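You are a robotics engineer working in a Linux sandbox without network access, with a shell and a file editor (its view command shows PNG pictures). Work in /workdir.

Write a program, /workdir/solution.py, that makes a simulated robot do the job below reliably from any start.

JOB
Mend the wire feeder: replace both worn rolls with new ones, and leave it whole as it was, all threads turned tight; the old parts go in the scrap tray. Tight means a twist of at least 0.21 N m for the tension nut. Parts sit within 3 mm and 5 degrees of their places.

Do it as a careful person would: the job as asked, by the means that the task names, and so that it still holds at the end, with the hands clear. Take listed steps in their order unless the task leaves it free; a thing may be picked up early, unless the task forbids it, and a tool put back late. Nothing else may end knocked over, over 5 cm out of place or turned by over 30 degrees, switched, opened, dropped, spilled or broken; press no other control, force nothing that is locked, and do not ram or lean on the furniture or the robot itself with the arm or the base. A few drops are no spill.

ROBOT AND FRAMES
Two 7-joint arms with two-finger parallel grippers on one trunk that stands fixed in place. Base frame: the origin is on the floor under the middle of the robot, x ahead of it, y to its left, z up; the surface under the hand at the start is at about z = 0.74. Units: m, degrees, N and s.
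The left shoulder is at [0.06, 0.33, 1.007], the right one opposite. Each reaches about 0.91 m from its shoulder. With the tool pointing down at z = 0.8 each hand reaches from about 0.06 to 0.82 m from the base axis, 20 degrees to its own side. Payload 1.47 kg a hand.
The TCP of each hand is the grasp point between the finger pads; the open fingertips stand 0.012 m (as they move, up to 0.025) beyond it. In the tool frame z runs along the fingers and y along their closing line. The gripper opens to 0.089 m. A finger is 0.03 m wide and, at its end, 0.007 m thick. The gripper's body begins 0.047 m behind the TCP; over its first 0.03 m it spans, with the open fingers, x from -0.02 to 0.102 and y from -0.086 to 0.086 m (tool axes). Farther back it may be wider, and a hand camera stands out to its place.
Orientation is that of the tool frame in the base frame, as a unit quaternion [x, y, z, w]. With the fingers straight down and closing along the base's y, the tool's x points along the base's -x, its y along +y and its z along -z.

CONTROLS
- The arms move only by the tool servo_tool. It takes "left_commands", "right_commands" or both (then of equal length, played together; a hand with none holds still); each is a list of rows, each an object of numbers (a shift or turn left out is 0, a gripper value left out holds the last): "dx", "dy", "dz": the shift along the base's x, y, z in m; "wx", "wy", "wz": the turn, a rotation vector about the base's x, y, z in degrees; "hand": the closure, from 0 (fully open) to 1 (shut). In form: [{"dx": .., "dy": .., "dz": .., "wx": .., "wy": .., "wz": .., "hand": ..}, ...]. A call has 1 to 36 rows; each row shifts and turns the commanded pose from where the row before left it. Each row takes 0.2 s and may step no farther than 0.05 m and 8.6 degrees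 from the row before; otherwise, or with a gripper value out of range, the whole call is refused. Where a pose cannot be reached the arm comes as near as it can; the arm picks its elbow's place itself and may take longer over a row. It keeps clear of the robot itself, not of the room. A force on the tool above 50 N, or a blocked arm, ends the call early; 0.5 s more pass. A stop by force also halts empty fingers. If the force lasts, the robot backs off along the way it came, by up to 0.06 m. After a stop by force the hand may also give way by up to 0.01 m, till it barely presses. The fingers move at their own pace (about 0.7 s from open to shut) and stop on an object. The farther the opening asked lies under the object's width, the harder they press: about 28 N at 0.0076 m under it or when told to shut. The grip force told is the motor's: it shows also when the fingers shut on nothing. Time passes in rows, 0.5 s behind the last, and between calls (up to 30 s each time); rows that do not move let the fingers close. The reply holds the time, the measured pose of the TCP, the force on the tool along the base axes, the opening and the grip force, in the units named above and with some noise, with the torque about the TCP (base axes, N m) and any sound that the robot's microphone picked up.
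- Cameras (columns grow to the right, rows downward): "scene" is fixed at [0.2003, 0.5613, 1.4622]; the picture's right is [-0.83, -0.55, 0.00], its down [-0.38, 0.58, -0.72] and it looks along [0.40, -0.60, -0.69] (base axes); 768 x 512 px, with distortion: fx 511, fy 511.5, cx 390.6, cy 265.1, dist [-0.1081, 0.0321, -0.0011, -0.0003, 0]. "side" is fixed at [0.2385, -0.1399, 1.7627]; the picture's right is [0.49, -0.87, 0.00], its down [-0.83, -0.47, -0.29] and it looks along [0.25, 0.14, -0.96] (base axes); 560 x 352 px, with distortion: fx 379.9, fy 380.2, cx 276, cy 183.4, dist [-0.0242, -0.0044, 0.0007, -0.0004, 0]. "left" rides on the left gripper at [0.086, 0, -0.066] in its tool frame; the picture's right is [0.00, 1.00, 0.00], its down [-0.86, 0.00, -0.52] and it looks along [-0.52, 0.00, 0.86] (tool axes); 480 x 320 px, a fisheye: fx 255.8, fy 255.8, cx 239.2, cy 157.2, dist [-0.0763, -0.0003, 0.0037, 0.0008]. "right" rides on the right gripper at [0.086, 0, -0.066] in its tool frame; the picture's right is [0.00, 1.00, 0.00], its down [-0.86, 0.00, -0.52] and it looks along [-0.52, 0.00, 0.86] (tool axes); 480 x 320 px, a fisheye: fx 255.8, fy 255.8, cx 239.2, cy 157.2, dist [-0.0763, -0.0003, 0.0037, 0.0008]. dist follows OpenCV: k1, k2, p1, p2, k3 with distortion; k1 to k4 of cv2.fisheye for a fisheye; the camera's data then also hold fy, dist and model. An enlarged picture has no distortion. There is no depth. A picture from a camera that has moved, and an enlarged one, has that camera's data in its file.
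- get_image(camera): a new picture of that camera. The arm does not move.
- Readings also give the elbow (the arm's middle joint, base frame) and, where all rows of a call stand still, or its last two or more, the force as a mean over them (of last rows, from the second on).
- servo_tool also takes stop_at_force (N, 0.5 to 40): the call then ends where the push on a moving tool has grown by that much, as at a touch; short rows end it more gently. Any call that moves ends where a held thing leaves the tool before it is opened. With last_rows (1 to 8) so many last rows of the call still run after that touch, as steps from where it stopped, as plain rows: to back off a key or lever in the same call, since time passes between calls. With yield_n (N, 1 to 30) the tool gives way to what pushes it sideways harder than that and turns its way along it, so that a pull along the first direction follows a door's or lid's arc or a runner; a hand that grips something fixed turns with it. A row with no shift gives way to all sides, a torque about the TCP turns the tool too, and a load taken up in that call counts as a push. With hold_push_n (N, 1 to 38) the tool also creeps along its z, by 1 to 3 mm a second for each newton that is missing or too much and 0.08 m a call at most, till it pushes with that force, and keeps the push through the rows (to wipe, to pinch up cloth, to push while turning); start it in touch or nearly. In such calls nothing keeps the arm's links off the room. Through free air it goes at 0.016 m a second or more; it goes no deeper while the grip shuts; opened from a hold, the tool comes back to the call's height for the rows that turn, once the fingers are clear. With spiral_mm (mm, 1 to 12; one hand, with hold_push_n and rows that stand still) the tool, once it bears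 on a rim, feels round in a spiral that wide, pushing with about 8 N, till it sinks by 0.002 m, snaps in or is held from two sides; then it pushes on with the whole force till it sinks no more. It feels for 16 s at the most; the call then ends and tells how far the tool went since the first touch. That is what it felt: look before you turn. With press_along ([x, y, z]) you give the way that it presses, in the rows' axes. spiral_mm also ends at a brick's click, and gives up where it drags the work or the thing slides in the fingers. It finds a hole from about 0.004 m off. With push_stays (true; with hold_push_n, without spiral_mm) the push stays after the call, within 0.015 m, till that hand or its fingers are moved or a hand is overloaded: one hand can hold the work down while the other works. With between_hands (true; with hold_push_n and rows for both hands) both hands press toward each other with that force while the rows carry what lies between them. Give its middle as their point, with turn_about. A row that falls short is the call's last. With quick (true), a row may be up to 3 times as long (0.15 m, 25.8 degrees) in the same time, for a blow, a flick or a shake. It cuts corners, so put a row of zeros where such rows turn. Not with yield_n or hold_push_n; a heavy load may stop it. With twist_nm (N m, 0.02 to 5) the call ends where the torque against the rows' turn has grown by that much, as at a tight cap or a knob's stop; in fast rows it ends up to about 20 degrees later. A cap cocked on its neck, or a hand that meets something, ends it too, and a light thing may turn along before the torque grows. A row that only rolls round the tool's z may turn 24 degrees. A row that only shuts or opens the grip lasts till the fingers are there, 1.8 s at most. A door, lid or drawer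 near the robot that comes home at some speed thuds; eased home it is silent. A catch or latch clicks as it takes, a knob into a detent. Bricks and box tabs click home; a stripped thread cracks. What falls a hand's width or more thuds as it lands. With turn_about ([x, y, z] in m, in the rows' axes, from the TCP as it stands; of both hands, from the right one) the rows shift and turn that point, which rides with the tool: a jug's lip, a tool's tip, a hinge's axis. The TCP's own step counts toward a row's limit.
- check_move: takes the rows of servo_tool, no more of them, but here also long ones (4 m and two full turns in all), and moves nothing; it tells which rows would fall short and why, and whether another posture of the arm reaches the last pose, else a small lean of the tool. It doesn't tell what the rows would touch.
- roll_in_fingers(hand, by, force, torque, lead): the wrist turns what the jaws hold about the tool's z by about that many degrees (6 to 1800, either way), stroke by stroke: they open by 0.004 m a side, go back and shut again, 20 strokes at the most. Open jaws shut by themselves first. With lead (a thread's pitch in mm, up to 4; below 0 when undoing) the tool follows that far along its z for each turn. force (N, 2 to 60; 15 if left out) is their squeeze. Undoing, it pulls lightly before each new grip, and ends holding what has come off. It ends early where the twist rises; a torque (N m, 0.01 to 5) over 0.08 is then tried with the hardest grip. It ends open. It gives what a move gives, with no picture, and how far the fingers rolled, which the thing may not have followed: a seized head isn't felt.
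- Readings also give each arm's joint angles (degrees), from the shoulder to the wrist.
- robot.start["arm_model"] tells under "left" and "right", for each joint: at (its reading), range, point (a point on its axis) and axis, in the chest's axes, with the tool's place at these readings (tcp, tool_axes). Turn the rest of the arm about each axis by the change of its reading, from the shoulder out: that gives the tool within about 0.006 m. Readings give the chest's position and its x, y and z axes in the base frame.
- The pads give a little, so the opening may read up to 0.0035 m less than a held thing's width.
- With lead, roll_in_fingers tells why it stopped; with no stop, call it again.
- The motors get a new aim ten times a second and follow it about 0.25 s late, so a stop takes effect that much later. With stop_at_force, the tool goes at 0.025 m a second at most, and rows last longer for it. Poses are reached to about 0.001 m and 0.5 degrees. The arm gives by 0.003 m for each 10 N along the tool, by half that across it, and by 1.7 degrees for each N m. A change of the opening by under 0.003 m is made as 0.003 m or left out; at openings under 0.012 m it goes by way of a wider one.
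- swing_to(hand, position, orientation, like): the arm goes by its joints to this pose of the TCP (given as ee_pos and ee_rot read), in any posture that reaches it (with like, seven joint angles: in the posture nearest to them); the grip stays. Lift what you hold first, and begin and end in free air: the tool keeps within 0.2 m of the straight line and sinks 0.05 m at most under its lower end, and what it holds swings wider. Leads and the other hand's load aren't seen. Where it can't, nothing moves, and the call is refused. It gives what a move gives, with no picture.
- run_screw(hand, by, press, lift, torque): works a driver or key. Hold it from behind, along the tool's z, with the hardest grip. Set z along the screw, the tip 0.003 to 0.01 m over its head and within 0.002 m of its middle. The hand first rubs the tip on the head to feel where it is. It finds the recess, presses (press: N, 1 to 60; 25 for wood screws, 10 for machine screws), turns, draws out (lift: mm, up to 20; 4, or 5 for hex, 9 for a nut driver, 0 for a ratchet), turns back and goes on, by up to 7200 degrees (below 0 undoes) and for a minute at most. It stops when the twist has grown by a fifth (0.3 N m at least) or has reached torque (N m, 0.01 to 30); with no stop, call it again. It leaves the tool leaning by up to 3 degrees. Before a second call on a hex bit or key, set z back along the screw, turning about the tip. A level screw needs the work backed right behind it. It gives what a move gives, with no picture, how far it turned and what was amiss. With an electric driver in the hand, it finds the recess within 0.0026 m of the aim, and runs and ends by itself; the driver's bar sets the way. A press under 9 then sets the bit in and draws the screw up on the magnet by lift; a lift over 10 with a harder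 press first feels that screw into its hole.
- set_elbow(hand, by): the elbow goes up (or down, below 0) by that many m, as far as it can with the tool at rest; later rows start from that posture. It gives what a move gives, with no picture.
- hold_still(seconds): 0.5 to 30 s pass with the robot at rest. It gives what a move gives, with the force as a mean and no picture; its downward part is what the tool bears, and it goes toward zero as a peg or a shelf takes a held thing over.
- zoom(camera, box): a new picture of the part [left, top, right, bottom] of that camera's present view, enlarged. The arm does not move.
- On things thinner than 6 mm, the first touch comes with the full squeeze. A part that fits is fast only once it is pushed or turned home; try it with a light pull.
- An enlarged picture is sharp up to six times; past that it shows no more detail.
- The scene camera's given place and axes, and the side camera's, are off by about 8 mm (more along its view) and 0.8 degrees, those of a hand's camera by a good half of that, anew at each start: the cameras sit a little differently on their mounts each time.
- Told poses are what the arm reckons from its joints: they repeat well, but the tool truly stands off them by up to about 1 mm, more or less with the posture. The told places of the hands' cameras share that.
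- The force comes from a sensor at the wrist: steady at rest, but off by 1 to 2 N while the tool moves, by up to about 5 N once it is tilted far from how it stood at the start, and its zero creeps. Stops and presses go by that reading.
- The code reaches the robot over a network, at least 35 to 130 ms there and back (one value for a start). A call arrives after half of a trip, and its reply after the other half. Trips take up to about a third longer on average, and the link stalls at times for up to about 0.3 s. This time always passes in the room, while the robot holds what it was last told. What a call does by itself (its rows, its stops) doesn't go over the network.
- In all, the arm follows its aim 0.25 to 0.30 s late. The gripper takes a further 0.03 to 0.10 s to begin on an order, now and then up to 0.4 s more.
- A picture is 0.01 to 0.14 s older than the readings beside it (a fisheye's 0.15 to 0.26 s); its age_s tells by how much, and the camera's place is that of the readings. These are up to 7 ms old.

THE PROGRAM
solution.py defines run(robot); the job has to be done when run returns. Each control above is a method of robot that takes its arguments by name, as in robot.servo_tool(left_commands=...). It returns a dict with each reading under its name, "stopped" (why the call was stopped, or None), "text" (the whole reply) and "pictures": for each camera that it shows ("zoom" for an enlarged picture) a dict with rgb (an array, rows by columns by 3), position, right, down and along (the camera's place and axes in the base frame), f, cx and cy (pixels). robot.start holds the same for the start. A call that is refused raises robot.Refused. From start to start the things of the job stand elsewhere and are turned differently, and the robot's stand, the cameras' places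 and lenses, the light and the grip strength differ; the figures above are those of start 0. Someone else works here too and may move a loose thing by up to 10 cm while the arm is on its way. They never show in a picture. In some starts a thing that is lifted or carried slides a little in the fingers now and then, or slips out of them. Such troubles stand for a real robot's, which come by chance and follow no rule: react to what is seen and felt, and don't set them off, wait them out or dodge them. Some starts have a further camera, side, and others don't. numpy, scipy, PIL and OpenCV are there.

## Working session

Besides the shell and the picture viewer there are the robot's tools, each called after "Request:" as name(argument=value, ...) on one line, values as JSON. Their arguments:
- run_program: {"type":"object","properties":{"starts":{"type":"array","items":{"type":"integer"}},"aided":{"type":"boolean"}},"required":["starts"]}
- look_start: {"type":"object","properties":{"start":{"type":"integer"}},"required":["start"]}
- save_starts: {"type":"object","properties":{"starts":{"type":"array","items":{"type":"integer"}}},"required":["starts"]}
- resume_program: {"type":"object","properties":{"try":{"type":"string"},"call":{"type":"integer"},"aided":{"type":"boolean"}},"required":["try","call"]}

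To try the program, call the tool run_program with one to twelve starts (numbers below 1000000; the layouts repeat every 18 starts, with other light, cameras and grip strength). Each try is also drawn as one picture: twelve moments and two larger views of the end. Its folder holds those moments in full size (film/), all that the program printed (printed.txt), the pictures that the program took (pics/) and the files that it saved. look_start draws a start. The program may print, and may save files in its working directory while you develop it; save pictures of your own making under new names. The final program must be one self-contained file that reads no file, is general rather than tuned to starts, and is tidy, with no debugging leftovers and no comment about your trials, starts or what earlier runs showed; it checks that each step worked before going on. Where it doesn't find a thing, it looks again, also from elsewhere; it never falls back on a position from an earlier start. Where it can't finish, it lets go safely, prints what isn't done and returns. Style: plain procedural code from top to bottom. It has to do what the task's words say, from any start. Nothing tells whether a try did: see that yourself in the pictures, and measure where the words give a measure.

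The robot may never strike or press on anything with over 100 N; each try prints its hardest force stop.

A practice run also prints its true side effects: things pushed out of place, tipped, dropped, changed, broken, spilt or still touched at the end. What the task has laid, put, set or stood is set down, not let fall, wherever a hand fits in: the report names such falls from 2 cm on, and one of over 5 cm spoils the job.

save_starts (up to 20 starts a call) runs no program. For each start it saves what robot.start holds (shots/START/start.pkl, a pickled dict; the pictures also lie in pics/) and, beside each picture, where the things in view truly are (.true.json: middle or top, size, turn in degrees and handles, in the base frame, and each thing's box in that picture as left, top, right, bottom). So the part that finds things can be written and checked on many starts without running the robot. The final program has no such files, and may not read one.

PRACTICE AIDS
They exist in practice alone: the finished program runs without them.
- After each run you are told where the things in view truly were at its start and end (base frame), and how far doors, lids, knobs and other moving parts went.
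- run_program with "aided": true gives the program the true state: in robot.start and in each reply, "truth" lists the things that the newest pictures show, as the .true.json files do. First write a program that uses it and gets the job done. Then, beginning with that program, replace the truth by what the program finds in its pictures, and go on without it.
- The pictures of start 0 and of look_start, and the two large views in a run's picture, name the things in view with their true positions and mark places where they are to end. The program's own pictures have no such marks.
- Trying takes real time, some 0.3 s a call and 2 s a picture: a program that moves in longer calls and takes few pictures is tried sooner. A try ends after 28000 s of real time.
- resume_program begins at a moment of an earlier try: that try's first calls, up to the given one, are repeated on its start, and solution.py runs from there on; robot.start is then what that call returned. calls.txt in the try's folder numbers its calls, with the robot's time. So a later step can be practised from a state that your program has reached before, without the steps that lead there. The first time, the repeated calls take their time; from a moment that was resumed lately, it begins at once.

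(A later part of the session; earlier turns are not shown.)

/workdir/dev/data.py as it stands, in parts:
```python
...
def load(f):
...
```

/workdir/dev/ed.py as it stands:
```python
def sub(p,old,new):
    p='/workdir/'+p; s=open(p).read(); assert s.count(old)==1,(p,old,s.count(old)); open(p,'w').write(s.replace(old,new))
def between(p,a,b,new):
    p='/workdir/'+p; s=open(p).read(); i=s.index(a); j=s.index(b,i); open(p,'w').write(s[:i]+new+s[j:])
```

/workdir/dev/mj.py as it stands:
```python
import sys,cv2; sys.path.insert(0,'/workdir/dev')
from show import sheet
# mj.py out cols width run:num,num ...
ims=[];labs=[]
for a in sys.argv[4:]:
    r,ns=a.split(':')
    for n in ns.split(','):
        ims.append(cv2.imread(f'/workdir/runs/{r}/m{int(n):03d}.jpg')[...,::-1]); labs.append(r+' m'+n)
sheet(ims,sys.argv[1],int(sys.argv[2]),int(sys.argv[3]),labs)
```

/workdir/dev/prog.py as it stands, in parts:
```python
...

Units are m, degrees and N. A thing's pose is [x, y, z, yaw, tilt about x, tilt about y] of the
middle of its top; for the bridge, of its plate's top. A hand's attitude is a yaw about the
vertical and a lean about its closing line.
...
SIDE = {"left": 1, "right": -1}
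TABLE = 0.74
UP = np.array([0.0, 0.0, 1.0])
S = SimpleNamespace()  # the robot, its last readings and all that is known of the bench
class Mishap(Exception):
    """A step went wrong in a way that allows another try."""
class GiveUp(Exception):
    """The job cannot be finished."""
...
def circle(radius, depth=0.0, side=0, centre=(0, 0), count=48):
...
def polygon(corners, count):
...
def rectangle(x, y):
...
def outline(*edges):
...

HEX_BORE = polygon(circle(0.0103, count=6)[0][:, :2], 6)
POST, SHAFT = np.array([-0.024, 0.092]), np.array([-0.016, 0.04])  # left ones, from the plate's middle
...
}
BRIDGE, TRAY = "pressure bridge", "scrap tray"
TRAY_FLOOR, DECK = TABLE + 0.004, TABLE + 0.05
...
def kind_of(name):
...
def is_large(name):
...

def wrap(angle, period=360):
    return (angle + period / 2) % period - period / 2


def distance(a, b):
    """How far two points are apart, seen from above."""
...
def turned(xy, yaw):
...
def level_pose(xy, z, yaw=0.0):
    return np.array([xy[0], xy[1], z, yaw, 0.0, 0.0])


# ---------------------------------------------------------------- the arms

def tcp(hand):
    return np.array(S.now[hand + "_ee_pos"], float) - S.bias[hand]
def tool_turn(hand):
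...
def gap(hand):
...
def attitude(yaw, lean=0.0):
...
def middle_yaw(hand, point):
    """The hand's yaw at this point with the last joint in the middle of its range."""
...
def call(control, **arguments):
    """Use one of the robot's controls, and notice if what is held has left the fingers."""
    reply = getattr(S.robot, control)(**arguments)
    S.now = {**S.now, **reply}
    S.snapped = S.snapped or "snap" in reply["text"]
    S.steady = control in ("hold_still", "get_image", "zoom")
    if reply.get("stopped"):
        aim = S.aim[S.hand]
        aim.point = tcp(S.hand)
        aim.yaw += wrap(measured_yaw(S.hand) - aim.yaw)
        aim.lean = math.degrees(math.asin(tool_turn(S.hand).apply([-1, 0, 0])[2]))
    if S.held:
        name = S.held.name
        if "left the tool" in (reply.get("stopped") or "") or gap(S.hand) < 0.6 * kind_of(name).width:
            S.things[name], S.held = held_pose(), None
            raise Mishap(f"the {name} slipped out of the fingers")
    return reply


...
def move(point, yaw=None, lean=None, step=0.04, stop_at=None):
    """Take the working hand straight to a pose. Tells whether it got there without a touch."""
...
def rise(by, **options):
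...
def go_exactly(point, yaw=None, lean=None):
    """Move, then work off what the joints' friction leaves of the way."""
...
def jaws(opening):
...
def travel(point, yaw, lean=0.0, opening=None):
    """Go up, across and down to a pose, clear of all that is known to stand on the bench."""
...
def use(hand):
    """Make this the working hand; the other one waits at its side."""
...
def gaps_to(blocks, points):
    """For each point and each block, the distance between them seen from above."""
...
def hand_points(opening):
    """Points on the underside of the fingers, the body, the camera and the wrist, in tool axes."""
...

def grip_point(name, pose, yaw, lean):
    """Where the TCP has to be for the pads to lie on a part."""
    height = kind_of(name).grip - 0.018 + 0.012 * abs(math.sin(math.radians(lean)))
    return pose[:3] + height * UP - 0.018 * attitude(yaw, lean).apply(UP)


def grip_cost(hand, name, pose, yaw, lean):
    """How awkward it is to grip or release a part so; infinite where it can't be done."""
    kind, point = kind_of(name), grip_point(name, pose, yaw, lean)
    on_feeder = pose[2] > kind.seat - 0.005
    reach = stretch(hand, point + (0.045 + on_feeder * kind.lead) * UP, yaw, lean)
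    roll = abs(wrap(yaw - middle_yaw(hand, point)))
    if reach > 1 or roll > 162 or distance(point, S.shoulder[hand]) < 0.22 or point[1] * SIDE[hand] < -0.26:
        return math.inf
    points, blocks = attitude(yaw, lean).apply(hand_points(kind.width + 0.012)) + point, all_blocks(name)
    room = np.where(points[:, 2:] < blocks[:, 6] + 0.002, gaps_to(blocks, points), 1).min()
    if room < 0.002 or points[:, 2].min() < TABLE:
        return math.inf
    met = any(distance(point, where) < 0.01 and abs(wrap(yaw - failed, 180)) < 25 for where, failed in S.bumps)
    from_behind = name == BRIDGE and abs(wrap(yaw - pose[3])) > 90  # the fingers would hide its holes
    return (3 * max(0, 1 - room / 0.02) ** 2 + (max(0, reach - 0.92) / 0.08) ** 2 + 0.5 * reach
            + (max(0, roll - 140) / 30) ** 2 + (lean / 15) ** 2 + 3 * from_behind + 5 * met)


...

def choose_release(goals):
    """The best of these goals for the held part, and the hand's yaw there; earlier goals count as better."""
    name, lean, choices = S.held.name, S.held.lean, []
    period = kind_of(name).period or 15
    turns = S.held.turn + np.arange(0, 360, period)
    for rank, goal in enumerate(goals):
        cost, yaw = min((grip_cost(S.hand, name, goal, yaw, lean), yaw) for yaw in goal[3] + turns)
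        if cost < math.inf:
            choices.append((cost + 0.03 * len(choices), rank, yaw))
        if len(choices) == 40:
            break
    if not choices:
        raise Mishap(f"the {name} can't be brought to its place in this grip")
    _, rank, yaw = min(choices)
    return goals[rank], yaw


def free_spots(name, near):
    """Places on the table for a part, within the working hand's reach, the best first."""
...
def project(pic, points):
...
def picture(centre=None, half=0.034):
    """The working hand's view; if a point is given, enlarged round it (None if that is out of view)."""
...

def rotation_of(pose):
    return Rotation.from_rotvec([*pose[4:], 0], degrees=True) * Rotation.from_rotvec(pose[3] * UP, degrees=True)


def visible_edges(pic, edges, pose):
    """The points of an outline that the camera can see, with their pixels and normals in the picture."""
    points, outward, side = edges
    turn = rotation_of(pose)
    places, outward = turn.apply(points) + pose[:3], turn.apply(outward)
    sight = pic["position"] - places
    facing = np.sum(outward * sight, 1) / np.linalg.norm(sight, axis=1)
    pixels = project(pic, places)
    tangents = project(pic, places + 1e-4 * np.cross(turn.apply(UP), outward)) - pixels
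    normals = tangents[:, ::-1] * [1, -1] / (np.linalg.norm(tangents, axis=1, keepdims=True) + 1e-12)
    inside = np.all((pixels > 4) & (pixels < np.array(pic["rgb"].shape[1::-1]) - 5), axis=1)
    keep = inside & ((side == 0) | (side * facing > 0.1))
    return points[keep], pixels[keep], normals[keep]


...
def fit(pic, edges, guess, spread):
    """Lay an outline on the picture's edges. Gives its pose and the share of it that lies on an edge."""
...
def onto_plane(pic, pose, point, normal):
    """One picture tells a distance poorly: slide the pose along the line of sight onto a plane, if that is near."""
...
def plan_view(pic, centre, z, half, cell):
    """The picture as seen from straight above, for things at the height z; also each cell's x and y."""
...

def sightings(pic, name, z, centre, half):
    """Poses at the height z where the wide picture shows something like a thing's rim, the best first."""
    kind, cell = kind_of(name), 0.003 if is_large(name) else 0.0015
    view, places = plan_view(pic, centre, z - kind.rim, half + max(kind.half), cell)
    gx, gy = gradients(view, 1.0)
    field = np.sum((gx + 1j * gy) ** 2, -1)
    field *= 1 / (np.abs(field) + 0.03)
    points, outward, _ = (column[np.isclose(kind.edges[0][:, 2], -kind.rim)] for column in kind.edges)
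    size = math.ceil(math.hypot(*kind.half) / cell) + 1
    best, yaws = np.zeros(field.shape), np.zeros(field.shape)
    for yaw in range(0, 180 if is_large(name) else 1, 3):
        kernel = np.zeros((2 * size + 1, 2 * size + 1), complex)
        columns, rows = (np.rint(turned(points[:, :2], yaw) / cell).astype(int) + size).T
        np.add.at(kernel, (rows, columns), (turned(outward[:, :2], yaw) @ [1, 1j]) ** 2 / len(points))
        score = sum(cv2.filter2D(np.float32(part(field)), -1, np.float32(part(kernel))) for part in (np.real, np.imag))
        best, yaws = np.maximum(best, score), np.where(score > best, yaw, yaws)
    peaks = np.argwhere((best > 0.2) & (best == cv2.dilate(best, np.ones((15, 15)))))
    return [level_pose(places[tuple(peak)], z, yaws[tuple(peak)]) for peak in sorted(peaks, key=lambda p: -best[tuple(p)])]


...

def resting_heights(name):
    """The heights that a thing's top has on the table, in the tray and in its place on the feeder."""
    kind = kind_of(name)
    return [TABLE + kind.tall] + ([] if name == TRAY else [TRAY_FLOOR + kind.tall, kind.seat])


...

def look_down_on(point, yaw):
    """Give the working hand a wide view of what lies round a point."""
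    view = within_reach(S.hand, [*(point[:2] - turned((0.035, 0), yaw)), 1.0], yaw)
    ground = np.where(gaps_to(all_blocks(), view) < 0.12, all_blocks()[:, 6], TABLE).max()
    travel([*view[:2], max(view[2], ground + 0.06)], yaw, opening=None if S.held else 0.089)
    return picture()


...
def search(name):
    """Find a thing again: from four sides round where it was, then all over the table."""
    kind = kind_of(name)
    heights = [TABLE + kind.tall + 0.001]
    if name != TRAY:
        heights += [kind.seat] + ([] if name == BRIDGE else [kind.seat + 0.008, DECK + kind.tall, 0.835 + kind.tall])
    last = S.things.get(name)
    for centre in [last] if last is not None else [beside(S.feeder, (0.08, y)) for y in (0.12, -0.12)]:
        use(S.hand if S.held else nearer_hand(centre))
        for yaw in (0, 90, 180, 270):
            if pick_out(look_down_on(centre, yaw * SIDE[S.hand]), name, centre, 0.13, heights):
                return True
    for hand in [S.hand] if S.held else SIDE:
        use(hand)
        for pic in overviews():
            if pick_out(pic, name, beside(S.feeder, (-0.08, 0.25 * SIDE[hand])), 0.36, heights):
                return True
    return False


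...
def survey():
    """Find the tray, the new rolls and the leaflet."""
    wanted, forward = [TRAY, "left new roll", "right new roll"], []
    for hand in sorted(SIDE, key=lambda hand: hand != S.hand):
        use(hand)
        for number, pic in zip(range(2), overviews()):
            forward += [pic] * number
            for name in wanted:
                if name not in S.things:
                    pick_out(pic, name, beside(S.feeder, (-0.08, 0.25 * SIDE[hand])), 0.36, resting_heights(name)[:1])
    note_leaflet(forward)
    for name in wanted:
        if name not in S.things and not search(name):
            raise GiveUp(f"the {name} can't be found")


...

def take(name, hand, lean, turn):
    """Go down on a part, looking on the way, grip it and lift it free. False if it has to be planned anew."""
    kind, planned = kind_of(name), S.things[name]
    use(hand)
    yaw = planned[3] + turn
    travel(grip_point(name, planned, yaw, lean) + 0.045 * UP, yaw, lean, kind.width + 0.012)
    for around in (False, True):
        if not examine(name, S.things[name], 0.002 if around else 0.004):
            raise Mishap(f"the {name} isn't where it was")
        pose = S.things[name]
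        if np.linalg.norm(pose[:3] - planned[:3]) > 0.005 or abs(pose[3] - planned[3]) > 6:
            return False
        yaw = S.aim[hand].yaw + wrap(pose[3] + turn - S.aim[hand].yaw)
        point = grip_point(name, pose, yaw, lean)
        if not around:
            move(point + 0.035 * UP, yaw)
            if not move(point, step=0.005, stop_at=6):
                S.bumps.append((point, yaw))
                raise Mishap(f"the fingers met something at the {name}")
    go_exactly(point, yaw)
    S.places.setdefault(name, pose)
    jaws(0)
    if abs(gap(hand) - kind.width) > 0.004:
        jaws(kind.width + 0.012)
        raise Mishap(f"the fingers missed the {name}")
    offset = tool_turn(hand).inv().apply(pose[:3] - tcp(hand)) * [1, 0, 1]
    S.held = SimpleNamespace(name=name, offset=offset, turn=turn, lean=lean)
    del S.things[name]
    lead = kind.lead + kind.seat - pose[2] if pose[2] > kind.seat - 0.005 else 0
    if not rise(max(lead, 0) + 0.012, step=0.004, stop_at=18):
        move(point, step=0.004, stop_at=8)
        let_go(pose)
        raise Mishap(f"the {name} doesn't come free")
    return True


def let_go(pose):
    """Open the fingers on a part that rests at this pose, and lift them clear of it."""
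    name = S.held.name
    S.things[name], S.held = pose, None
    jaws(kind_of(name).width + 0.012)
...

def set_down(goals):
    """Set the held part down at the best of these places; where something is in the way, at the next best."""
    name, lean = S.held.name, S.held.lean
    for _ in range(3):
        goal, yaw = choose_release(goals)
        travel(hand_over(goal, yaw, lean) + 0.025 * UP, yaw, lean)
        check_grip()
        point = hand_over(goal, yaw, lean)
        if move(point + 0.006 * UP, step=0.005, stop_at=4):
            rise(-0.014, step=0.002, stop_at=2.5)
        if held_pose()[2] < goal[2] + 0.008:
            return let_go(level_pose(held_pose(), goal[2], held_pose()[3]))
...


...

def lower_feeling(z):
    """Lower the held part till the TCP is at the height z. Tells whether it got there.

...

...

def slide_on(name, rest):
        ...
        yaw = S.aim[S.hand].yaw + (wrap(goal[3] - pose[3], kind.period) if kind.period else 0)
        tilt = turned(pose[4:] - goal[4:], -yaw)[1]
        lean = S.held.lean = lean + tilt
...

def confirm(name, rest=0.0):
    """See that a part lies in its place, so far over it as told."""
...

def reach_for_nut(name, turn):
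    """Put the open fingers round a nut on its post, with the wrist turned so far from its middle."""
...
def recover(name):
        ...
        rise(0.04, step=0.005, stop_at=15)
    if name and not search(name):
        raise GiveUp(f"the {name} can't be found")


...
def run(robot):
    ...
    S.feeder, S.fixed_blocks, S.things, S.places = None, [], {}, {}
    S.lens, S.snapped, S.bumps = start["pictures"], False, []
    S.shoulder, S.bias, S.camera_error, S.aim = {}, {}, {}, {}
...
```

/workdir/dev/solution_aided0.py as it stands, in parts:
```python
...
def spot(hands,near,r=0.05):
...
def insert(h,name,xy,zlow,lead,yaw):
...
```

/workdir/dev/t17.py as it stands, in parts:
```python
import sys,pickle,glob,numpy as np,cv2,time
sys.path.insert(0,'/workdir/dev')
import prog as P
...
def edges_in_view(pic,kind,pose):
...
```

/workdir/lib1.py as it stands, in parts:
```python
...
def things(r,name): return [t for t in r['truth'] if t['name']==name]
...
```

```bash
cd /workdir && awk '/===== fit_cap left/,0' runs/026_start117/log.txt | grep -v feel | cut -c1-170 | sed -n '8,60p'
```

```text
921   call 637 stopped in row 8 (left hand): the force on the tool changed  [] [0.5654 0.0886 0.8483] [ 0.5 -0.2  0.5]
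927 < slide_on left cap [  -0.0016    0.001     0.0008 -179.656     0.        0.    ]
932   call 648  ['heard: snap'] [0.5636 0.0897 0.8381] [-4.   1.3 11. ]
933 > let_go left cap [0.5647 0.0887 0.825  0.     0.     0.    ] tcp [0.5636 0.0897 0.8381] held at [   0.5635    0.0895    0.8249 -179.6562    0.        0.    ]
936   m089 left cap q1.39 [0.5668 0.0894 0.8283 0.     0.     0.    ] d [2.1 0.7 3.3 0.  0.  0. ]
936 > recover left cap
940 > search left cap
952   m090 left cap q0.90 [0.6046 0.0895 0.7559 0.     0.     0.    ] d [ 3.3  1.6 -2.1  0.   0.   0. ]
952   m091 left cap q0.73 [ 0.5945 -0.0116  0.7575  0.      0.      0.    ] d [ 2.2  0.9 -0.5  0.   0.   0. ]
952   m092 left cap q0.37 [0.5786 0.0384 0.7564 0.     0.     0.    ] d [-6.2 -3.1 -1.6  0.   0.   0. ]
952   m093 left cap q0.60 [0.5271 0.1621 0.7586 0.     0.     0.    ] d [0.8 3.6 0.6 0.  0.  0. ]
952   m094 left cap q1.07 [0.5585 0.0139 0.8228 0.     0.     0.    ] d [-3.7  4.  -2.2  0.   0.   0. ]
952 < search True [0.5576 0.0146 0.825  0.     0.     0.    ]
952 > take left cap left 0 150
966   m095 left cap q0.90 [0.5649 0.0096 0.8244 0.     0.     0.    ] d [ 7.4 -5.  -0.6  0.   0.   0. ]
966 ! take the left cap isn't where it was
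966 ! slide_on the left cap isn't where it was
966 > recover left cap
969 > search left cap
981   m096 left cap q0.74 [0.6008 0.1132 0.755  0.     0.     0.    ] d [-4.8 -2.  -3.   0.   0.   0. ]
981   m097 left cap q1.00 [0.5912 0.0072 0.7577 0.     0.     0.    ] d [-3.9  0.1 -0.3  0.   0.   0. ]
981 < search True [0.5916 0.0072 0.757  0.     0.     0.    ]
981 ! slide_on there is no room to grip the left cap
981 > recover left cap
981 > search left cap
984   m098 left cap q0.62 [0.5853 0.1091 0.7559 0.     0.     0.    ] d [-4.8 -4.6 -2.1  0.   0.   0. ]
984   m099 left cap q1.03 [0.5819 0.0098 0.7572 0.     0.     0.    ] d [-3.7  1.1 -0.8  0.   0.   0. ]
984 < search True [0.5819 0.0098 0.757  0.     0.     0.    ]
984 ! slide_on there is no room to grip the left cap
984 > recover left cap
984 > search left cap
988   m100 left cap q0.82 [0.5919 0.1138 0.7581 0.     0.     0.    ] d [-0.6  0.5  0.1  0.   0.   0. ]
988   m101 left cap q0.78 [0.5844 0.0091 0.7573 0.     0.     0.    ] d [-3.6  0.8 -0.7  0.   0.   0. ]
988   m102 left cap q0.19 [0.5754 0.059  0.7563 0.     0.     0.    ] d [-6.5  2.7 -1.7  0.   0.   0. ]
988   m103 left cap q0.61 [ 0.6266 -0.1304  0.7581  0.      0.      0.    ] d [1.2 0.8 0.1 0.  0.  0. ]
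988   m104 left cap q1.86 [0.5646 0.0897 0.8256 0.     0.     0.    ] d [ 0.7 -1.   0.6  0.   0.   0. ]
988 < search True [0.5649 0.0899 0.825  0.     0.     0.    ]
988 > take left cap left 0 90
999   m105 left cap q1.86 [0.5646 0.0895 0.8257 0.     0.     0.    ] d [-0.3 -0.5  0.7  0.   0.   0. ]
1003   m106 left cap q1.92 [0.5646 0.0899 0.826  0.     0.     0.    ] d [-0. -0.  1.  0.  0.  0.]
1011   call 727 stopped in row 4 (left hand): the force on the tool changed  ['heard: pop'] [0.5676 0.0895 0.8467] [-0.3 -0.2 10.8]
1013   call 728 stopped in row 3 (left hand): the force on the tool changed  [] [0.5677 0.0893 0.8472] [ 0.2 -0.1  0.1]
1013 > let_go left cap [0.5646 0.091  0.825  0.     0.     0.    ] tcp [0.5677 0.0893 0.8472] held at [ 0.5678  0.089   0.835  -0.1617  0.      0.    ]
1015 ! take the left cap doesn't come free
1015 ! slide_on the left cap doesn't come free
1015 > recover left cap
1018 > search left cap
1026   m107 left cap q0.96 [ 0.5895 -0.0104  0.7563  0.      0.      0.    ] d [-3.5  2.2 -1.7  0.   0.   0. ]
1026   m108 left cap q1.16 [0.6107 0.0829 0.7591 0.     0.     0.    ] d [-0.3  2.4  1.1  0.   0.   0. ]
1026 < search True [0.6097 0.0829 0.761  0.     0.     0.    ]
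1026 ! slide_on there is no room to grip the left cap
1033 END cpu 68 calls 745 bias {'left': array([0., 0., 0.]), 'right': array([0.0006745 , 0.00032739, 0.        ])}
```

```bash
cd /workdir && sed -n 720,730p runs/026_start117/calls.txt | cut -c1-220; python dev/mj.py /tmp/a.png 3 400 026_start117:105,106,107; grep -h "pop" runs/02[156]_start*/log.txt | cut -c1-130 | awk '{print $4,$5,$6,$7,$8,$9,$10,$11,$12,$13}' | sort | uniq | grep -v "^\['heard" | head; grep -h "pop" runs/02[156]_start*/log.txt | wc -l
```

```text
720 1004.3 s servo_tool
721 1005.1 s servo_tool
722 1006.0 s servo_tool
723 1006.8 s servo_tool
724 1007.7 s servo_tool
725 1008.6 s servo_tool
726 1009.8 s servo_tool
727 1011.3 s servo_tool
728 1012.8 s servo_tool
729 1013.8 s servo_tool
730 1014.8 s servo_tool
stopped in row 4 (left hand): the force on the
51
```

View /tmp/a.png

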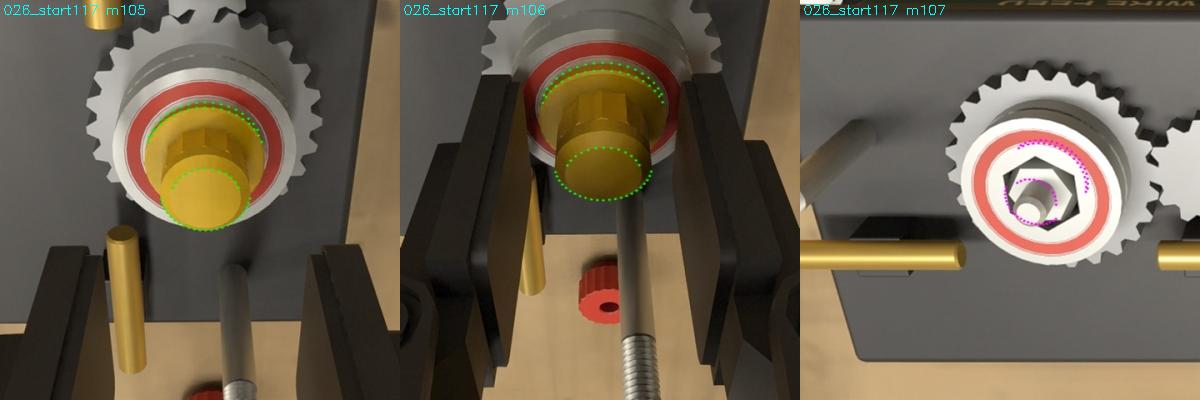

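```bash
cd /workdir && cp -r src src_v1 && cat > /tmp/e1.py <<'E'
import sys; sys.path.insert(0,'/workdir/dev')
from ed import *
H,M,R,V,F,D,J=['src/'+f for f in ('1_head.py','2_motion.py','3_room.py','4_vision.py','5_find.py','6_handle.py','7_job.py')]
sub(H,'''A thing's pose is [x, y, z, yaw, tilt about x, tilt about y] of the
middle of its top; for the bridge, of its plate's top.''','''A thing's pose is [x, y, z, yaw, tilt about its x, tilt about its y] of
the middle of its top; for the bridge, of its plate's top.''')
between(H,'HEX_BORE =','BRIDGE, TRAY =','''def is_red(red, green, blue):
    return red > 1.65 * green


def is_rusty(red, green, blue):
    return red > 1.52 * green


def is_yellow(red, green, blue):
    return green > 2 * blue


def is_white(red, green, blue):
    return (red < 1.6 * blue) & (green > 80)


def is_steel(red, green, blue):
    return (red < 1.6 * blue) & (green > 30)


HEX_BORE = polygon(circle(0.0103, count=6)[0][:, :2], 6)
POST, SHAFT = np.array([-0.024, 0.092]), np.array([-0.016, 0.04])  # left ones, from the plate's middle

# width: between the jaws; half: half the footprint; grip: the TCP over the top when gripped;
# seat: the top's height on the feeder; lead: the way from there till it is free;
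# period: the turn after which it is the same again (0 if round); rim: the depth of its widest edge;
# edges: what shows of it when upright; match: the share of those that a picture has to show;
# lies: the tilts at which it can rest; profile and rings: radius and depth of its corners and other
# circles; waist: the depth at which it is gripped when it has tumbled.
ROLL = dict(width=0.04, half=(0.02, 0.02), tall=0.014, grip=0.0135, seat=0.808, lead=0.014, period=60,
            rim=0.0, lies=(0, 90), profile=[(0.02, 0), (0.02, 0.007), (0.02, 0.014)], waist=0.007)
KINDS = {
    "nut": SimpleNamespace(
        width=0.028, half=(0.014, 0.014), tall=0.018, grip=0.0105, seat=0.853, lead=0.018, period=0,
        rim=0.0, colour=is_red, match=0.42,
        edges=outline(circle(0.0136), circle(0.0136, 0.0111, 1), circle(0.00435, count=24)),
        lies=(0, 47, 90, 180), profile=[(0.0136, 0), (0.0136, 0.0111), (0.008, 0.0111), (0.008, 0.018)],
        rings=[(0.00435, 0), (0.00435, 0.018)], waist=0.0055),
    "cap": SimpleNamespace(
        width=0.018, half=(0.013, 0.013), tall=0.017, grip=0.0125, seat=0.825, lead=0.009, period=0,
        rim=0.0145, colour=is_yellow, match=0.45,
        edges=outline(circle(0.007, 0, 1, count=32), circle(0.009, 0.002, -1),
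                      circle(0.013, 0.0145, 1), circle(0.013, 0.017, 1)),
        lies=(0, 108, 180), profile=[(0.007, 0), (0.009, 0.002), (0.009, 0.0145), (0.013, 0.0145), (0.013, 0.017)],
        rings=[(0.0043, 0.017)], waist=0.0157),
    "worn roll": SimpleNamespace(
        **ROLL, colour=is_rusty, match=0.55, rings=[],
        edges=outline(circle(0.02), circle(0.02, 0.014, 1), HEX_BORE)),
    "new roll": SimpleNamespace(
        **ROLL, colour=is_steel, match=0.7, rings=[(0.017, 0), (0.014, 0), (0.017, 0.014), (0.014, 0.014)],
        edges=outline(circle(0.02), circle(0.017), circle(0.014), HEX_BORE)),
    "bridge": SimpleNamespace(
        width=0.044, half=(0.036, 0.104), tall=0.049, grip=0.0305, seat=0.835, lead=0.067, period=360,
        rim=0.0, colour=is_white, match=0.5,
        edges=outline(rectangle(0.036, 0.104),
                      *[circle(radius, centre=hole * [1, side], count=16)
                        for radius, hole in ((0.00675, SHAFT), (0.0044, POST)) for side in (1, -1)])),
    "tray": SimpleNamespace(
        half=(0.055, 0.075), tall=0.035, period=180, rim=0.0, colour=is_red, match=0.55,
        edges=rectangle(0.055, 0.075)),
}
''')
sub(H,'''def wrap(angle''','''def has_tumbled(pose):
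    return pose[5] > 40


def top_height(name, tilt=0):
    """How high the middle of a thing's top is over what it rests on, when it lies so tilted."""
    if not tilt:
        return kind_of(name).tall
    return max(turned(kind_of(name).profile, tilt)[:, 1])


def wrap(angle''')
sub(H,'''    return np.array([xy[0], xy[1], z, yaw, 0.0, 0.0])
''','''    return np.array([xy[0], xy[1], z, yaw, 0.0, 0.0])


def rotation_of(pose):
    return Rotation.from_rotvec(pose[3] * UP, degrees=True) * Rotation.from_rotvec([*pose[4:], 0], degrees=True)
''')
between(V,'def rotation_of','def visible_edges','''def edges_in_view(pic, name, pose):
    """The circles of a round part in any pose, as far as the part itself doesn't hide them."""
    kind, eye = kind_of(name), rotation_of(pose).inv().apply(pic["position"] - pose[:3])
    edges = outline(*[circle(*ring, count=round(3000 * ring[0])) for ring in kind.profile + kind.rings])
    x, y, z = (edges[0][:, None] + np.linspace(0.0005, 0.04, 80)[:, None] * eye / np.linalg.norm(eye)).T
    radii, depths = np.transpose(kind.profile)
    seen = np.all(np.hypot(x, y) > np.interp(-z, depths, radii, 0, 0) - 0.0001, 0)
    return tuple(column[seen] for column in edges)


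''')
open('/workdir/'+V,'a').write('''def blobs(pic, name, centre, half):
    """Places on the table where the wide picture shows a patch of a small part's colour, the best first."""
    kind, cell = kind_of(name), 0.0015
    view, places = plan_view(pic, centre, TABLE + 0.012, half, cell)
    mask, size = np.float32(kind.colour(*np.moveaxis(view + 4.0, -1, 0))), 0.6 * kind.half[0] / cell
    score = cv2.GaussianBlur(mask, (0, 0), size) - cv2.GaussianBlur(mask, (0, 0), 2.5 * size)
    return [level_pose(places[peak], TABLE + 0.012) for peak in peaks_of(score)]


''')
between(V,'    peaks = np.argwhere((best','\n\ndef blobs','''    return [level_pose(places[peak], z, yaws[peak]) for peak in peaks_of(best)]
''')
sub(V,'def sightings(','''def peaks_of(score):
    peaks = np.argwhere((score > 0.2) & (score == cv2.dilate(score, np.ones((15, 15)))))
    return sorted(map(tuple, peaks), key=lambda peak: -score[peak])


def sightings(''')
between(F,'def resting_heights','def look_down_on','''def colour_share(pic, name, pose):
    """The share of a thing at this pose that shows its colour in the picture."""
    kind = kind_of(name)
    points = rectangle(*(0.85 * np.array(kind.half))) if is_large(name) else circle(0.6 * kind.half[0], kind.tall / 3)
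    pixels = np.float32(project(pic, rotation_of(pose).apply(points[0]) + pose[:3]))
    return np.mean(kind.colour(*cv2.remap(pic["rgb"], pixels[None], None, cv2.INTER_LINEAR)[0].T + 4.0))


def measure(name, guess, spread=0.003, pic=None):
    """Fit a thing's outline near a guess. Gives the picture, the pose and how well it fits (1 is enough)."""
    kind = kind_of(name)
    pic = pic or (picture() if is_large(name) else picture(guess, 0.025 + 3 * spread))
    if pic is None:
        return None, guess, 0.0
    edges, match, turns, coloured = kind.edges, kind.match, [kind.period / 5, 0, 0], 0.2
    if is_large(name):
        turns, coloured = [3, 1, 2], 0.4 if pic["tcp"][2] < guess[2] + 0.09 else 0.7
    elif has_tumbled(guess):
        edges, match, turns = edges_in_view(pic, name, guess), 0.45, [4 * (guess[5] < 180), 0, 0]
    pose, share = fit(pic, edges, guess, [spread, spread, 0.003, *turns])
    return pic, pose, share / match * (colour_share(pic, name, pose) >= coloured)


def examine(name, guess, spread=0.003, pic=None):
    """Look for a thing that rests near a guess. Notes its pose and tells whether it is there."""
    guess = guess if has_tumbled(guess) else guess * [1, 1, 1, 1, 0, 0]
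    pic, pose, quality = measure(name, guess, spread, pic)
    if quality >= 1:
        height = top_height(name, guess[5])
        heights = [TABLE + height] + ([] if name == TRAY else [TRAY_FLOOR + height, kind_of(name).seat])
        S.things[name] = onto_plane(pic, pose, min(heights, key=lambda z: abs(z - pose[2])) * UP, UP)
    return quality >= 1


def identify(name, guess):
    """Look for a small part that may lie in any way on the table, near a guess."""
    kind, pic = kind_of(name), picture(guess)
    if pic is None:
        return False
    best, likeliest = 0, None
    for tilt in kind.lies:
        for yaw in range(0, 360, 30) if tilt % 180 else [0]:
            top = guess[:2] + turned((kind.tall / 2 * math.sin(math.radians(tilt)), 0), yaw)
            trial = np.array([*top, TABLE + top_height(name, tilt), yaw, 0, tilt])
            edges = edges_in_view(pic, name, trial)
            pose, share = fit(pic, edges, trial, [0.003, 0.003, 0.001, 6 if tilt % 180 else 0, 0, 0])
            evidence = (share - 0.35) * len(edges[0])
            if evidence > best:
                best, likeliest = evidence, pose
    return best > 0 and examine(name, likeliest, 0.002, pic)


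def could_be(name, guess):
    """Whether a thing can be at a guess: on the feeder or on the table beside it, and where no other is."""
    if S.feeder is None:
        return True
    if guess[2] > TABLE + kind_of(name).tall + 0.02:
        possible = distance(guess, S.feeder) < 0.14
    else:
        possible = gaps_to(np.array(S.fixed_blocks[:1]), guess).min() > 0
    return possible and all(distance(guess, pose) > 0.012 or abs(pose[2] - guess[2]) > 0.01
                            for other, pose in S.things.items() if other != name)


def pick_out(pic, name, centre, half, heights):
    """Look for a thing anywhere round a centre in a wide picture, checking the likeliest places closely."""
    for z in heights:
        guesses = [guess for guess in sightings(pic, name, z, centre, half) if could_be(name, guess)]
        if is_large(name):
            ways = [guess - [0, 0, 0, yaw, 0, 0] for guess in guesses[:3] for yaw in range(0, kind_of(name).period, 180)]
            found = ways and examine(name, max(ways, key=lambda way: measure(name, way, pic=pic)[2]), pic=pic)
        elif z > DECK:
            found = any(examine(name, guess) for guess in guesses[:2])
        elif name in S.places:
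            patches = [guess for guess in blobs(pic, name, centre, half) if could_be(name, guess)]
            found = any(identify(name, guess) for guess in patches[:3] + guesses[:2])
        else:
            found = any(examine(name, guess) for guess in guesses[:4])
        if found:
            return True
    return False


''')
sub(F,'0.36, resting_heights(name)[:1])','0.36, [TABLE + top_height(name)])')
sub(F,'''    last = S.things.get(name)
''','''    last, S.first_view = S.things.get(name), S.first_view + 55  # no search begins as the one before it
''')
sub(F,'''        for yaw in (0, 90, 180, 270):''','''        for yaw in S.first_view + np.arange(0, 360, 90):''')
sub(J,'''    S.lens, S.snapped, S.bumps = start["pictures"], False, []''','''    S.lens, S.snapped, S.bumps, S.first_view = start["pictures"], False, [], -55''')

# gripping
between(R,'def grip_point','def grip_cost','''def grip_width(name, pose):
    return 2 * kind_of(name).half[0] if has_tumbled(pose) else kind_of(name).width


def grip_point(name, pose, yaw, lean):
    """Where the TCP has to be for the pads to lie on a part."""
    across, _, along = attitude(yaw, lean).as_matrix().T
    if not has_tumbled(pose):
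        return pose[:3] + (kind_of(name).grip - 0.018 + 0.012 * abs(across[2])) * UP - 0.018 * along
    waist = pose[:3] - kind_of(name).waist * rotation_of(pose).apply(UP)
    point = np.maximum(waist, [-1, -1, TABLE + 0.009]) - 0.02 * along
    too_low = TABLE + 0.002 - (point + 0.025 * along)[2] + 0.015 * abs(across[2])
    return point + across * too_low / across[2] if too_low > 0 else point  # toward the pads' lower corner


''')
sub(R,'hand_points(kind.width + 0.012))','hand_points(grip_width(name, pose) + 0.012))')
sub(R,'def choose_release(goals):','''def choose_righting(name):
    """The best hand, lean and turn to take a tumbled part with, and the lean to set it down with.

    Where there is no room for that, the lean stays and the part is only moved."""
    pose, choices = S.things[name], []
    swing = min(pose[5], 75)
    for turn in range(0, 360, 15 if pose[5] == 180 else 180):
        for lean in (-45, -30, -15, 0, 15, 30):
            after = lean + swing if (lean < 0 if pose[5] == 180 else turn == 0) else lean - swing
            after = after if -45 <= after <= 30 else lean
            choices += [(grip_cost(hand, name, pose, pose[3] + turn, lean) + 15 * (after == lean), hand, lean, turn, after)
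                        for hand in SIDE]
    if min(choices)[0] == math.inf:
        raise Mishap(f"there is no room to grip the tumbled {name}")
    return min(choices)[1:]


def choose_release(goals):''')
sub(R,'''    period = kind_of(name).period or 15
    turns = S.held.turn + np.arange(0, 360, period)
''','''    turns = S.held.turn + np.arange(0, 360, S.held.period)
''')
between(D,'def take(','def set_down','''def take(name, hand, lean, turn):
    """Go down on a part, looking on the way, grip it and lift it free. False if it has to be planned anew."""
    kind, planned = kind_of(name), S.things[name]
    use(hand)
    yaw, width = planned[3] + turn, grip_width(name, planned)
    travel(grip_point(name, planned, yaw, lean) + 0.045 * UP, yaw, lean, width + 0.012)
    for around in (False, True):
        if not examine(name, S.things[name], 0.002 if around else 0.004):
            raise Mishap(f"the {name} isn't where it was")
        pose = S.things[name]
        if np.linalg.norm(pose[:3] - planned[:3]) > 0.005 or abs(pose[3] - planned[3]) > 6:
            return False
        yaw = S.aim[hand].yaw + wrap(pose[3] + turn - S.aim[hand].yaw)
        point = grip_point(name, pose, yaw, lean)
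        if not around:
            move(point + 0.035 * UP, yaw)
            if not move(point, step=0.005, stop_at=6):
                S.bumps.append((point, yaw))
                raise Mishap(f"the fingers met something at the {name}")
    go_exactly(point, yaw)
    S.places.setdefault(name, pose)
    jaws(0)
    if abs(gap(hand) - width) > 0.004:
        jaws(width + 0.012)
        raise Mishap(f"the fingers missed the {name}")
    offset = tool_turn(hand).inv().apply(pose[:3] - tcp(hand)) * [1, 0, 1]
    S.held = SimpleNamespace(name=name, offset=offset, turn=turn, lean=lean, width=width, period=kind.period or 15)
    del S.things[name]
    lead = kind.lead + kind.seat - pose[2] if pose[2] > kind.seat - 0.005 else 0
    free = point + (max(lead, 0) + 0.012) * UP
    if move(free, step=0.004, stop_at=18) or (tcp(hand)[2] > point[2] + 0.005 and move(free, step=0.004, stop_at=18)):
        return True
    move(point, step=0.004, stop_at=8)
    let_go(pose)
    raise Mishap(f"the {name} doesn't come free")


def let_go(pose):
    """Open the fingers on a part that rests at this pose, and lift them clear of it."""
    held, S.held = S.held, None
    S.things[held.name] = pose
    jaws(held.width + 0.012)
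    rise(0.045)


''')
sub(M,'gap(S.hand) < 0.6 * kind_of(name).width:','gap(S.hand) < 0.6 * S.held.width:')
sub(D,'def lower_feeling(z):','''def stand_up(name):
    """Bring a tumbled part upright: grip it across its axis and set it down with the hand leaning the other way."""
    for _ in range(8):
        if not has_tumbled(S.things[name]):
            return
        hand, lean, turn, after = choose_righting(name)
        if take(name, hand, lean, turn):
            spots = free_spots(name, np.array([S.feeder[0] - 0.18, tcp(hand)[1]]))
            S.held.lean, S.held.offset = after, 0.02 * UP
            if after == lean:
                S.held.period = 360
                spots = [level_pose(spot, spot[2], middle_yaw(hand, spot) + 45) for spot in spots]
            set_down(spots)
            if not search(name):
                raise GiveUp(f"the {name} can't be found")
    raise Mishap(f"the {name} can't be set upright")


def lower_feeling(z):''')
sub(D,'tilt = turned(pose[4:] - goal[4:], -yaw)[1]','tilt = turned(pose[4:] - goal[4:], goal[3] - yaw)[1]')
between(D,'def confirm(','def reach_for_nut','''def in_place(name, rest=0.0):
    """Whether a part was last seen in its place, so far over it as told."""
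    pose, goal = S.things[name], S.places[name]
    return distance(pose, goal) < 0.003 and abs(pose[2] - goal[2] - rest) < 0.002


def confirm(name, rest=0.0):
    """See that a part lies in its place, if need be from another side."""
    due = S.places[name] + [0, 0, rest, 0, 0, 0]
    if not (examine(name, due) and in_place(name, rest)):
        look_down_on(due, S.aim[S.hand].yaw + 90)
        if not (examine(name, due) and in_place(name, rest)):
            raise Mishap(f"the {name} doesn't sit right")


''')
sub(J,'''    if name and not search(name):
        raise GiveUp(f"the {name} can't be found")
''','''    if name:
        if not search(name):
            raise GiveUp(f"the {name} can't be found")
        stand_up(name)
''')
E
python /tmp/e1.py && ./build.sh && cat > dev/t19.py <<'E'
import sys,pickle,glob,numpy as np,cv2,collections
sys.path.insert(0,'/workdir/dev')
from prog import *
R=collections.defaultdict(list)
for f in glob.glob('/workdir/runs/02[156]_start*/m*.pkl'):
    d=pickle.load(open(f,'rb'))
    if d['q']<(0.75 if d['held']==d['name'] else 1) or is_large(d['name']): continue
    R[d['name'].split(' ',1)[1]].append((round(colour_share(d['pic'],d['name'],d['pose']),2),round(d['q'],2),f.split('/')[-2][4:]+':'+f[-7:-4]))
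for k,v in R.items():
    v.sort(); print(k,len(v),np.percentile([x[0] for x in v],[1,10,50]).round(2),v[:10])
E
python dev/t19.py
```

```text
1345 solution.py
new roll 263 [0.23 0.33 0.54] [(np.float64(0.21), 1.43, 'start120:087'), (np.float64(0.23), 1.22, 'start120:056'), (np.float64(0.23), 1.43, 'start106:081'), (np.float64(0.23), 1.43, 'start106:084'), (np.float64(0.23), 1.43, 'start106:088'), (np.float64(0.25), 1.41, 'start109:085'), (np.float64(0.25), 1.43, 'start106:075'), (np.float64(0.25), 1.43, 'start106:079'), (np.float64(0.25), 1.43, 'start110:077'), (np.float64(0.27), 1.17, 'start115:048')]
nut 860 [0.83 0.88 1.  ] [(np.float64(0.52), 1.41, 'start101:053'), (np.float64(0.54), 1.18, 'start102:052'), (np.float64(0.77), 1.54, 'start121:100'), (np.float64(0.81), 1.36, 'start103:052'), (np.float64(0.83), 1.49, 'start102:049'), (np.float64(0.83), 1.76, 'start117:011'), (np.float64(0.83), 1.79, 'start132:019'), (np.float64(0.83), 1.81, 'start112:011'), (np.float64(0.83), 1.86, 'start114:019'), (np.float64(0.83), 1.94, 'start114:019')]
cap 342 [0.49 0.83 1.  ] [(np.float64(0.0), 1.0, 'start117:097'), (np.float64(0.0), 1.03, 'start117:099'), (np.float64(0.0), 1.07, 'start117:094'), (np.float64(0.48), 1.69, 'start103:062'), (np.float64(0.5), 1.56, 'start100:057'), (np.float64(0.52), 1.42, 'start120:073'), (np.float64(0.54), 1.48, 'start104:062'), (np.float64(0.54), 1.53, 'start102:062'), (np.float64(0.6), 1.67, 'start113:065'), (np.float64(0.65), 1.47, 'start121:062')]
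worn roll 240 [0.5  0.77 1.  ] [(np.float64(0.48), 1.16, 'start108:065'), (np.float64(0.48), 1.21, 'start105:058'), (np.float64(0.5), 1.2, 'start121:067'), (np.float64(0.5), 1.25, 'start104:067'), (np.float64(0.52), 1.27, 'start107:080'), (np.float64(0.54), 1.18, 'start117:073'), (np.float64(0.54), 1.25, 'start118:068'), (np.float64(0.58), 1.34, 'start112:067'), (np.float64(0.6), 1.35, 'start116:073'), (np.float64(0.6), 1.37, 'start106:069')]
```

```bash
cd /workdir && sed -i 's|circle(0.6 \* kind.half\[0\], kind.tall / 3)|circle(0.6 * kind.half[0], 0.001)|' src/5_find.py && ./build.sh && python dev/t19.py | sed 's/np.float64//g' | cut -c1-200; cat > dev/t20.py <<'E'
import sys,pickle,glob,numpy as np,cv2,time
sys.path.insert(0,'/workdir/dev')
import prog as P
from prog import *
S.things={}
for f in sorted(glob.glob('/workdir/runs/029_start118/d_*.pkl')):
    (w,pic),t=pickle.load(open(f,'rb')); name='left '+{'n':'nut','c':'cap','r':'new roll'}[f.split('/')[-1][2]]
    c=np.array(t['centre']); b=blobs(w,name,c+[.03,.02,0],0.13)
    d=[distance(x,c) for x in b]; k=int(np.argmin(d)) if d else None
    if k is None or d[k]>0.02: print(f[-16:],'no blob',len(b)); continue
    P.picture=lambda *a:pic
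    t0=time.time(); ok=identify(name,b[k]); p=S.things.get(name)
    q=measure(name,p,pic=pic)[2] if ok else 0
    print(f.split('/')[-1][2:-4],t['tilt'],'blob',k,len(b),'%.1fmm'%(d[k]*1e3),ok and (p[[3,5]].round(),((p[:3]-kind_of(name).tall/2*rotation_of(p).apply(UP)-c)*1e3).round(1),round(q,2),colour_share(pic,name,p).round(2)),'%.1fs'%(time.time()-t0))
E
python dev/t20.py | sed 's/np.float64//g; s/array//g'
```

```text
1345 solution.py
new roll 263 [0.83 0.98 1.  ] [((0.75), 1.41, 'start120:091'), ((0.83), 1.22, 'start120:056'), ((0.83), 1.4, 'start120:088'), ((0.83), 1.4, 'start121:083'), ((0.9), 1.32, 'start120:092'), ((0.9), 1.33
nut 860 [1. 1. 1.] [((0.0), 1.18, 'start102:052'), ((0.21), 1.41, 'start101:053'), ((0.65), 1.36, 'start103:052'), ((0.65), 1.54, 'start121:100'), ((0.71), 1.15, 'start107:056'), ((0.85), 1.54, 'start
cap 342 [0.54 0.81 1.  ] [((0.0), 1.0, 'start117:097'), ((0.0), 1.03, 'start117:099'), ((0.0), 1.07, 'start117:094'), ((0.52), 1.53, 'start102:062'), ((0.56), 1.51, 'start114:081'), ((0.58), 1.69, 'st
worn roll 240 [0.67 0.88 1.  ] [((0.65), 1.16, 'start108:065'), ((0.65), 1.25, 'start118:068'), ((0.67), 1.18, 'start117:073'), ((0.67), 1.2, 'start121:067'), ((0.67), 1.25, 'start104:067'), ((0.69), 
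cap_a_0 180 blob 0 2 2.9mm (([  0., 180.]), ([ 1.2, -0.6,  0.5]), (1.72), (1.0)) 1.4s
cap_a_180 180 blob 0 2 1.6mm (([  0., 180.]), ([-0.4,  0.5,  0.5]), (1.67), (1.0)) 1.5s
cap_a_270 180 blob 0 2 1.8mm (([  0., 180.]), ([-0.4, -0.9,  0.5]), (1.79), (1.0)) 1.4s
cap_a_45 180 blob 0 2 1.8mm (([  0., 180.]), ([1.2, 0. , 0.5]), (1.83), (1.0)) 1.4s
cap_a_90 180 blob 0 2 1.6mm (([  0., 180.]), ([0.9, 0.5, 0.5]), (1.75), (1.0)) 1.5s
cap_b_0 108 blob 1 2 2.9mm (([ 50., 108.]), ([ 1.2,  0.5, -0.4]), (2.01), (1.0)) 1.3s
cap_b_180 108 blob 1 2 2.0mm (([ 49., 108.]), ([-1.3,  1.6, -0.4]), (1.84), (1.0)) 1.3s
cap_b_270 108 blob 1 2 1.6mm (([ 50., 108.]), ([-0.6,  0.5, -0.4]), (1.75), (0.92)) 1.4s
cap_b_45 108 blob 1 2 2.9mm (([ 49., 108.]), ([ 1. ,  0.8, -0.4]), (1.98), (1.0)) 1.5s
cap_b_90 108 blob 1 2 1.0mm (([ 49., 108.]), ([ 0.6,  1.7, -0.4]), (1.96), (1.0)) 1.5s
nut_a_0 90 blob 0 3 1.6mm (([ 4., 90.]), ([-0.8,  0.1, -0.4]), (1.4), (1.0)) 2.5s
nut_a_180 90 blob 0 4 3.5mm (([ 4., 90.]), ([-0.7,  0.8, -0.4]), (1.63), (1.0)) 2.4s
nut_a_270 90 blob 1 5 2.5mm (([ 2., 90.]), ([-0.4,  0.2, -0.4]), (1.19), (1.0)) 2.4s
nut_a_45 90 blob 0 3 0.5mm (([ 5., 90.]), ([-0.8,  0. , -0.4]), (1.04), (1.0)) 2.7s
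nut_a_90 90 blob 0 4 2.5mm (([ 5., 90.]), ([-1. ,  0.7, -0.4]), (1.55), (1.0)) 2.8s
nut_b_0 180 blob 0 3 4.6mm (([  0., 180.]), ([-0.5,  0.2,  0. ]), (1.81), (1.0)) 2.4s
nut_b_180 180 blob 0 3 3.6mm (([  0., 180.]), ([-0.4,  1.2,  0. ]), (1.75), (1.0)) 2.4s
nut_b_270 180 blob 0 3 1.8mm (([  0., 180.]), ([-0.2,  0.9,  0. ]), (1.87), (1.0)) 2.3s
nut_b_45 180 blob 0 3 3.6mm (([  0., 180.]), ([-0.5,  0.9,  0. ]), (1.91), (1.0)) 2.4s
nut_b_90 180 blob 0 3 5.2mm (([  0., 180.]), ([-0.8,  1.2,  0. ]), (1.89), (1.0)) 2.4s
roll_a_0 90 blob 0 1 12.0mm False 1.9s
roll_a_180 90 blob 0 1 9.7mm False 2.0s
roll_a_270 90 blob 0 1 5.2mm (([180.,  90.]), ([0.1, 0.8, 0. ]), (1.24), (1.0)) 1.9s
roll_a_45 90 blob 0 1 3.9mm (([181.,  90.]), ([-0.4,  0.3,  0. ]), (1.41), (0.31)) 2.0s
roll_a_90 90 blob 0 1 7.1mm (([-0., 90.]), ([-0.8,  0.7,  0. ]), (1.21), (0.65)) 1.7s
roll_b_0 180 blob 1 3 1.0mm (([-3.,  0.]), ([ 0.8, -0.1,  0. ]), (1.43), (1.0)) 1.6s
roll_b_180 180 blob 2 4 0.5mm (([-2.,  0.]), ([-0.7,  0.8,  0. ]), (1.43), (1.0)) 2.0s
roll_b_270 180 blob 0 3 0.5mm (([-3.,  0.]), ([-0.3, -0.7,  0. ]), (1.43), (1.0)) 1.7s
roll_b_45 180 blob 1 3 2.5mm (([-3.,  0.]), ([1.2, 0.2, 0. ]), (1.43), (1.0)) 1.7s
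roll_b_90 180 blob 2 3 3.0mm (([-2.,  0.]), ([0.6, 1.5, 0. ]), (1.43), (1.0)) 2.0s
```

```bash
cd /workdir && python dev/mj.py /tmp/a.png 4 300 021_start102:52 021_start101:53 021_start103:52 025_start107:56; python - <<'E'
import sys,pickle; sys.path.insert(0,'/workdir/dev')
from prog import *
for f in ('021_start102/m052','021_start101/m053'):
    d=pickle.load(open(f'/workdir/runs/{f}.pkl','rb')); px=project(d['pic'],circle(0.008,count=6)[0]+d['pose'][:3]).astype(int); print(d['pic']['rgb'][px[:,1],px[:,0]].tolist())
E
```

```text
[[111, 74, 66], [102, 66, 59], [70, 54, 47], [82, 59, 54], [76, 56, 50], [81, 59, 50]]
[[110, 63, 54], [102, 61, 53], [76, 49, 42], [80, 49, 43], [76, 46, 40], [82, 52, 45]]
```

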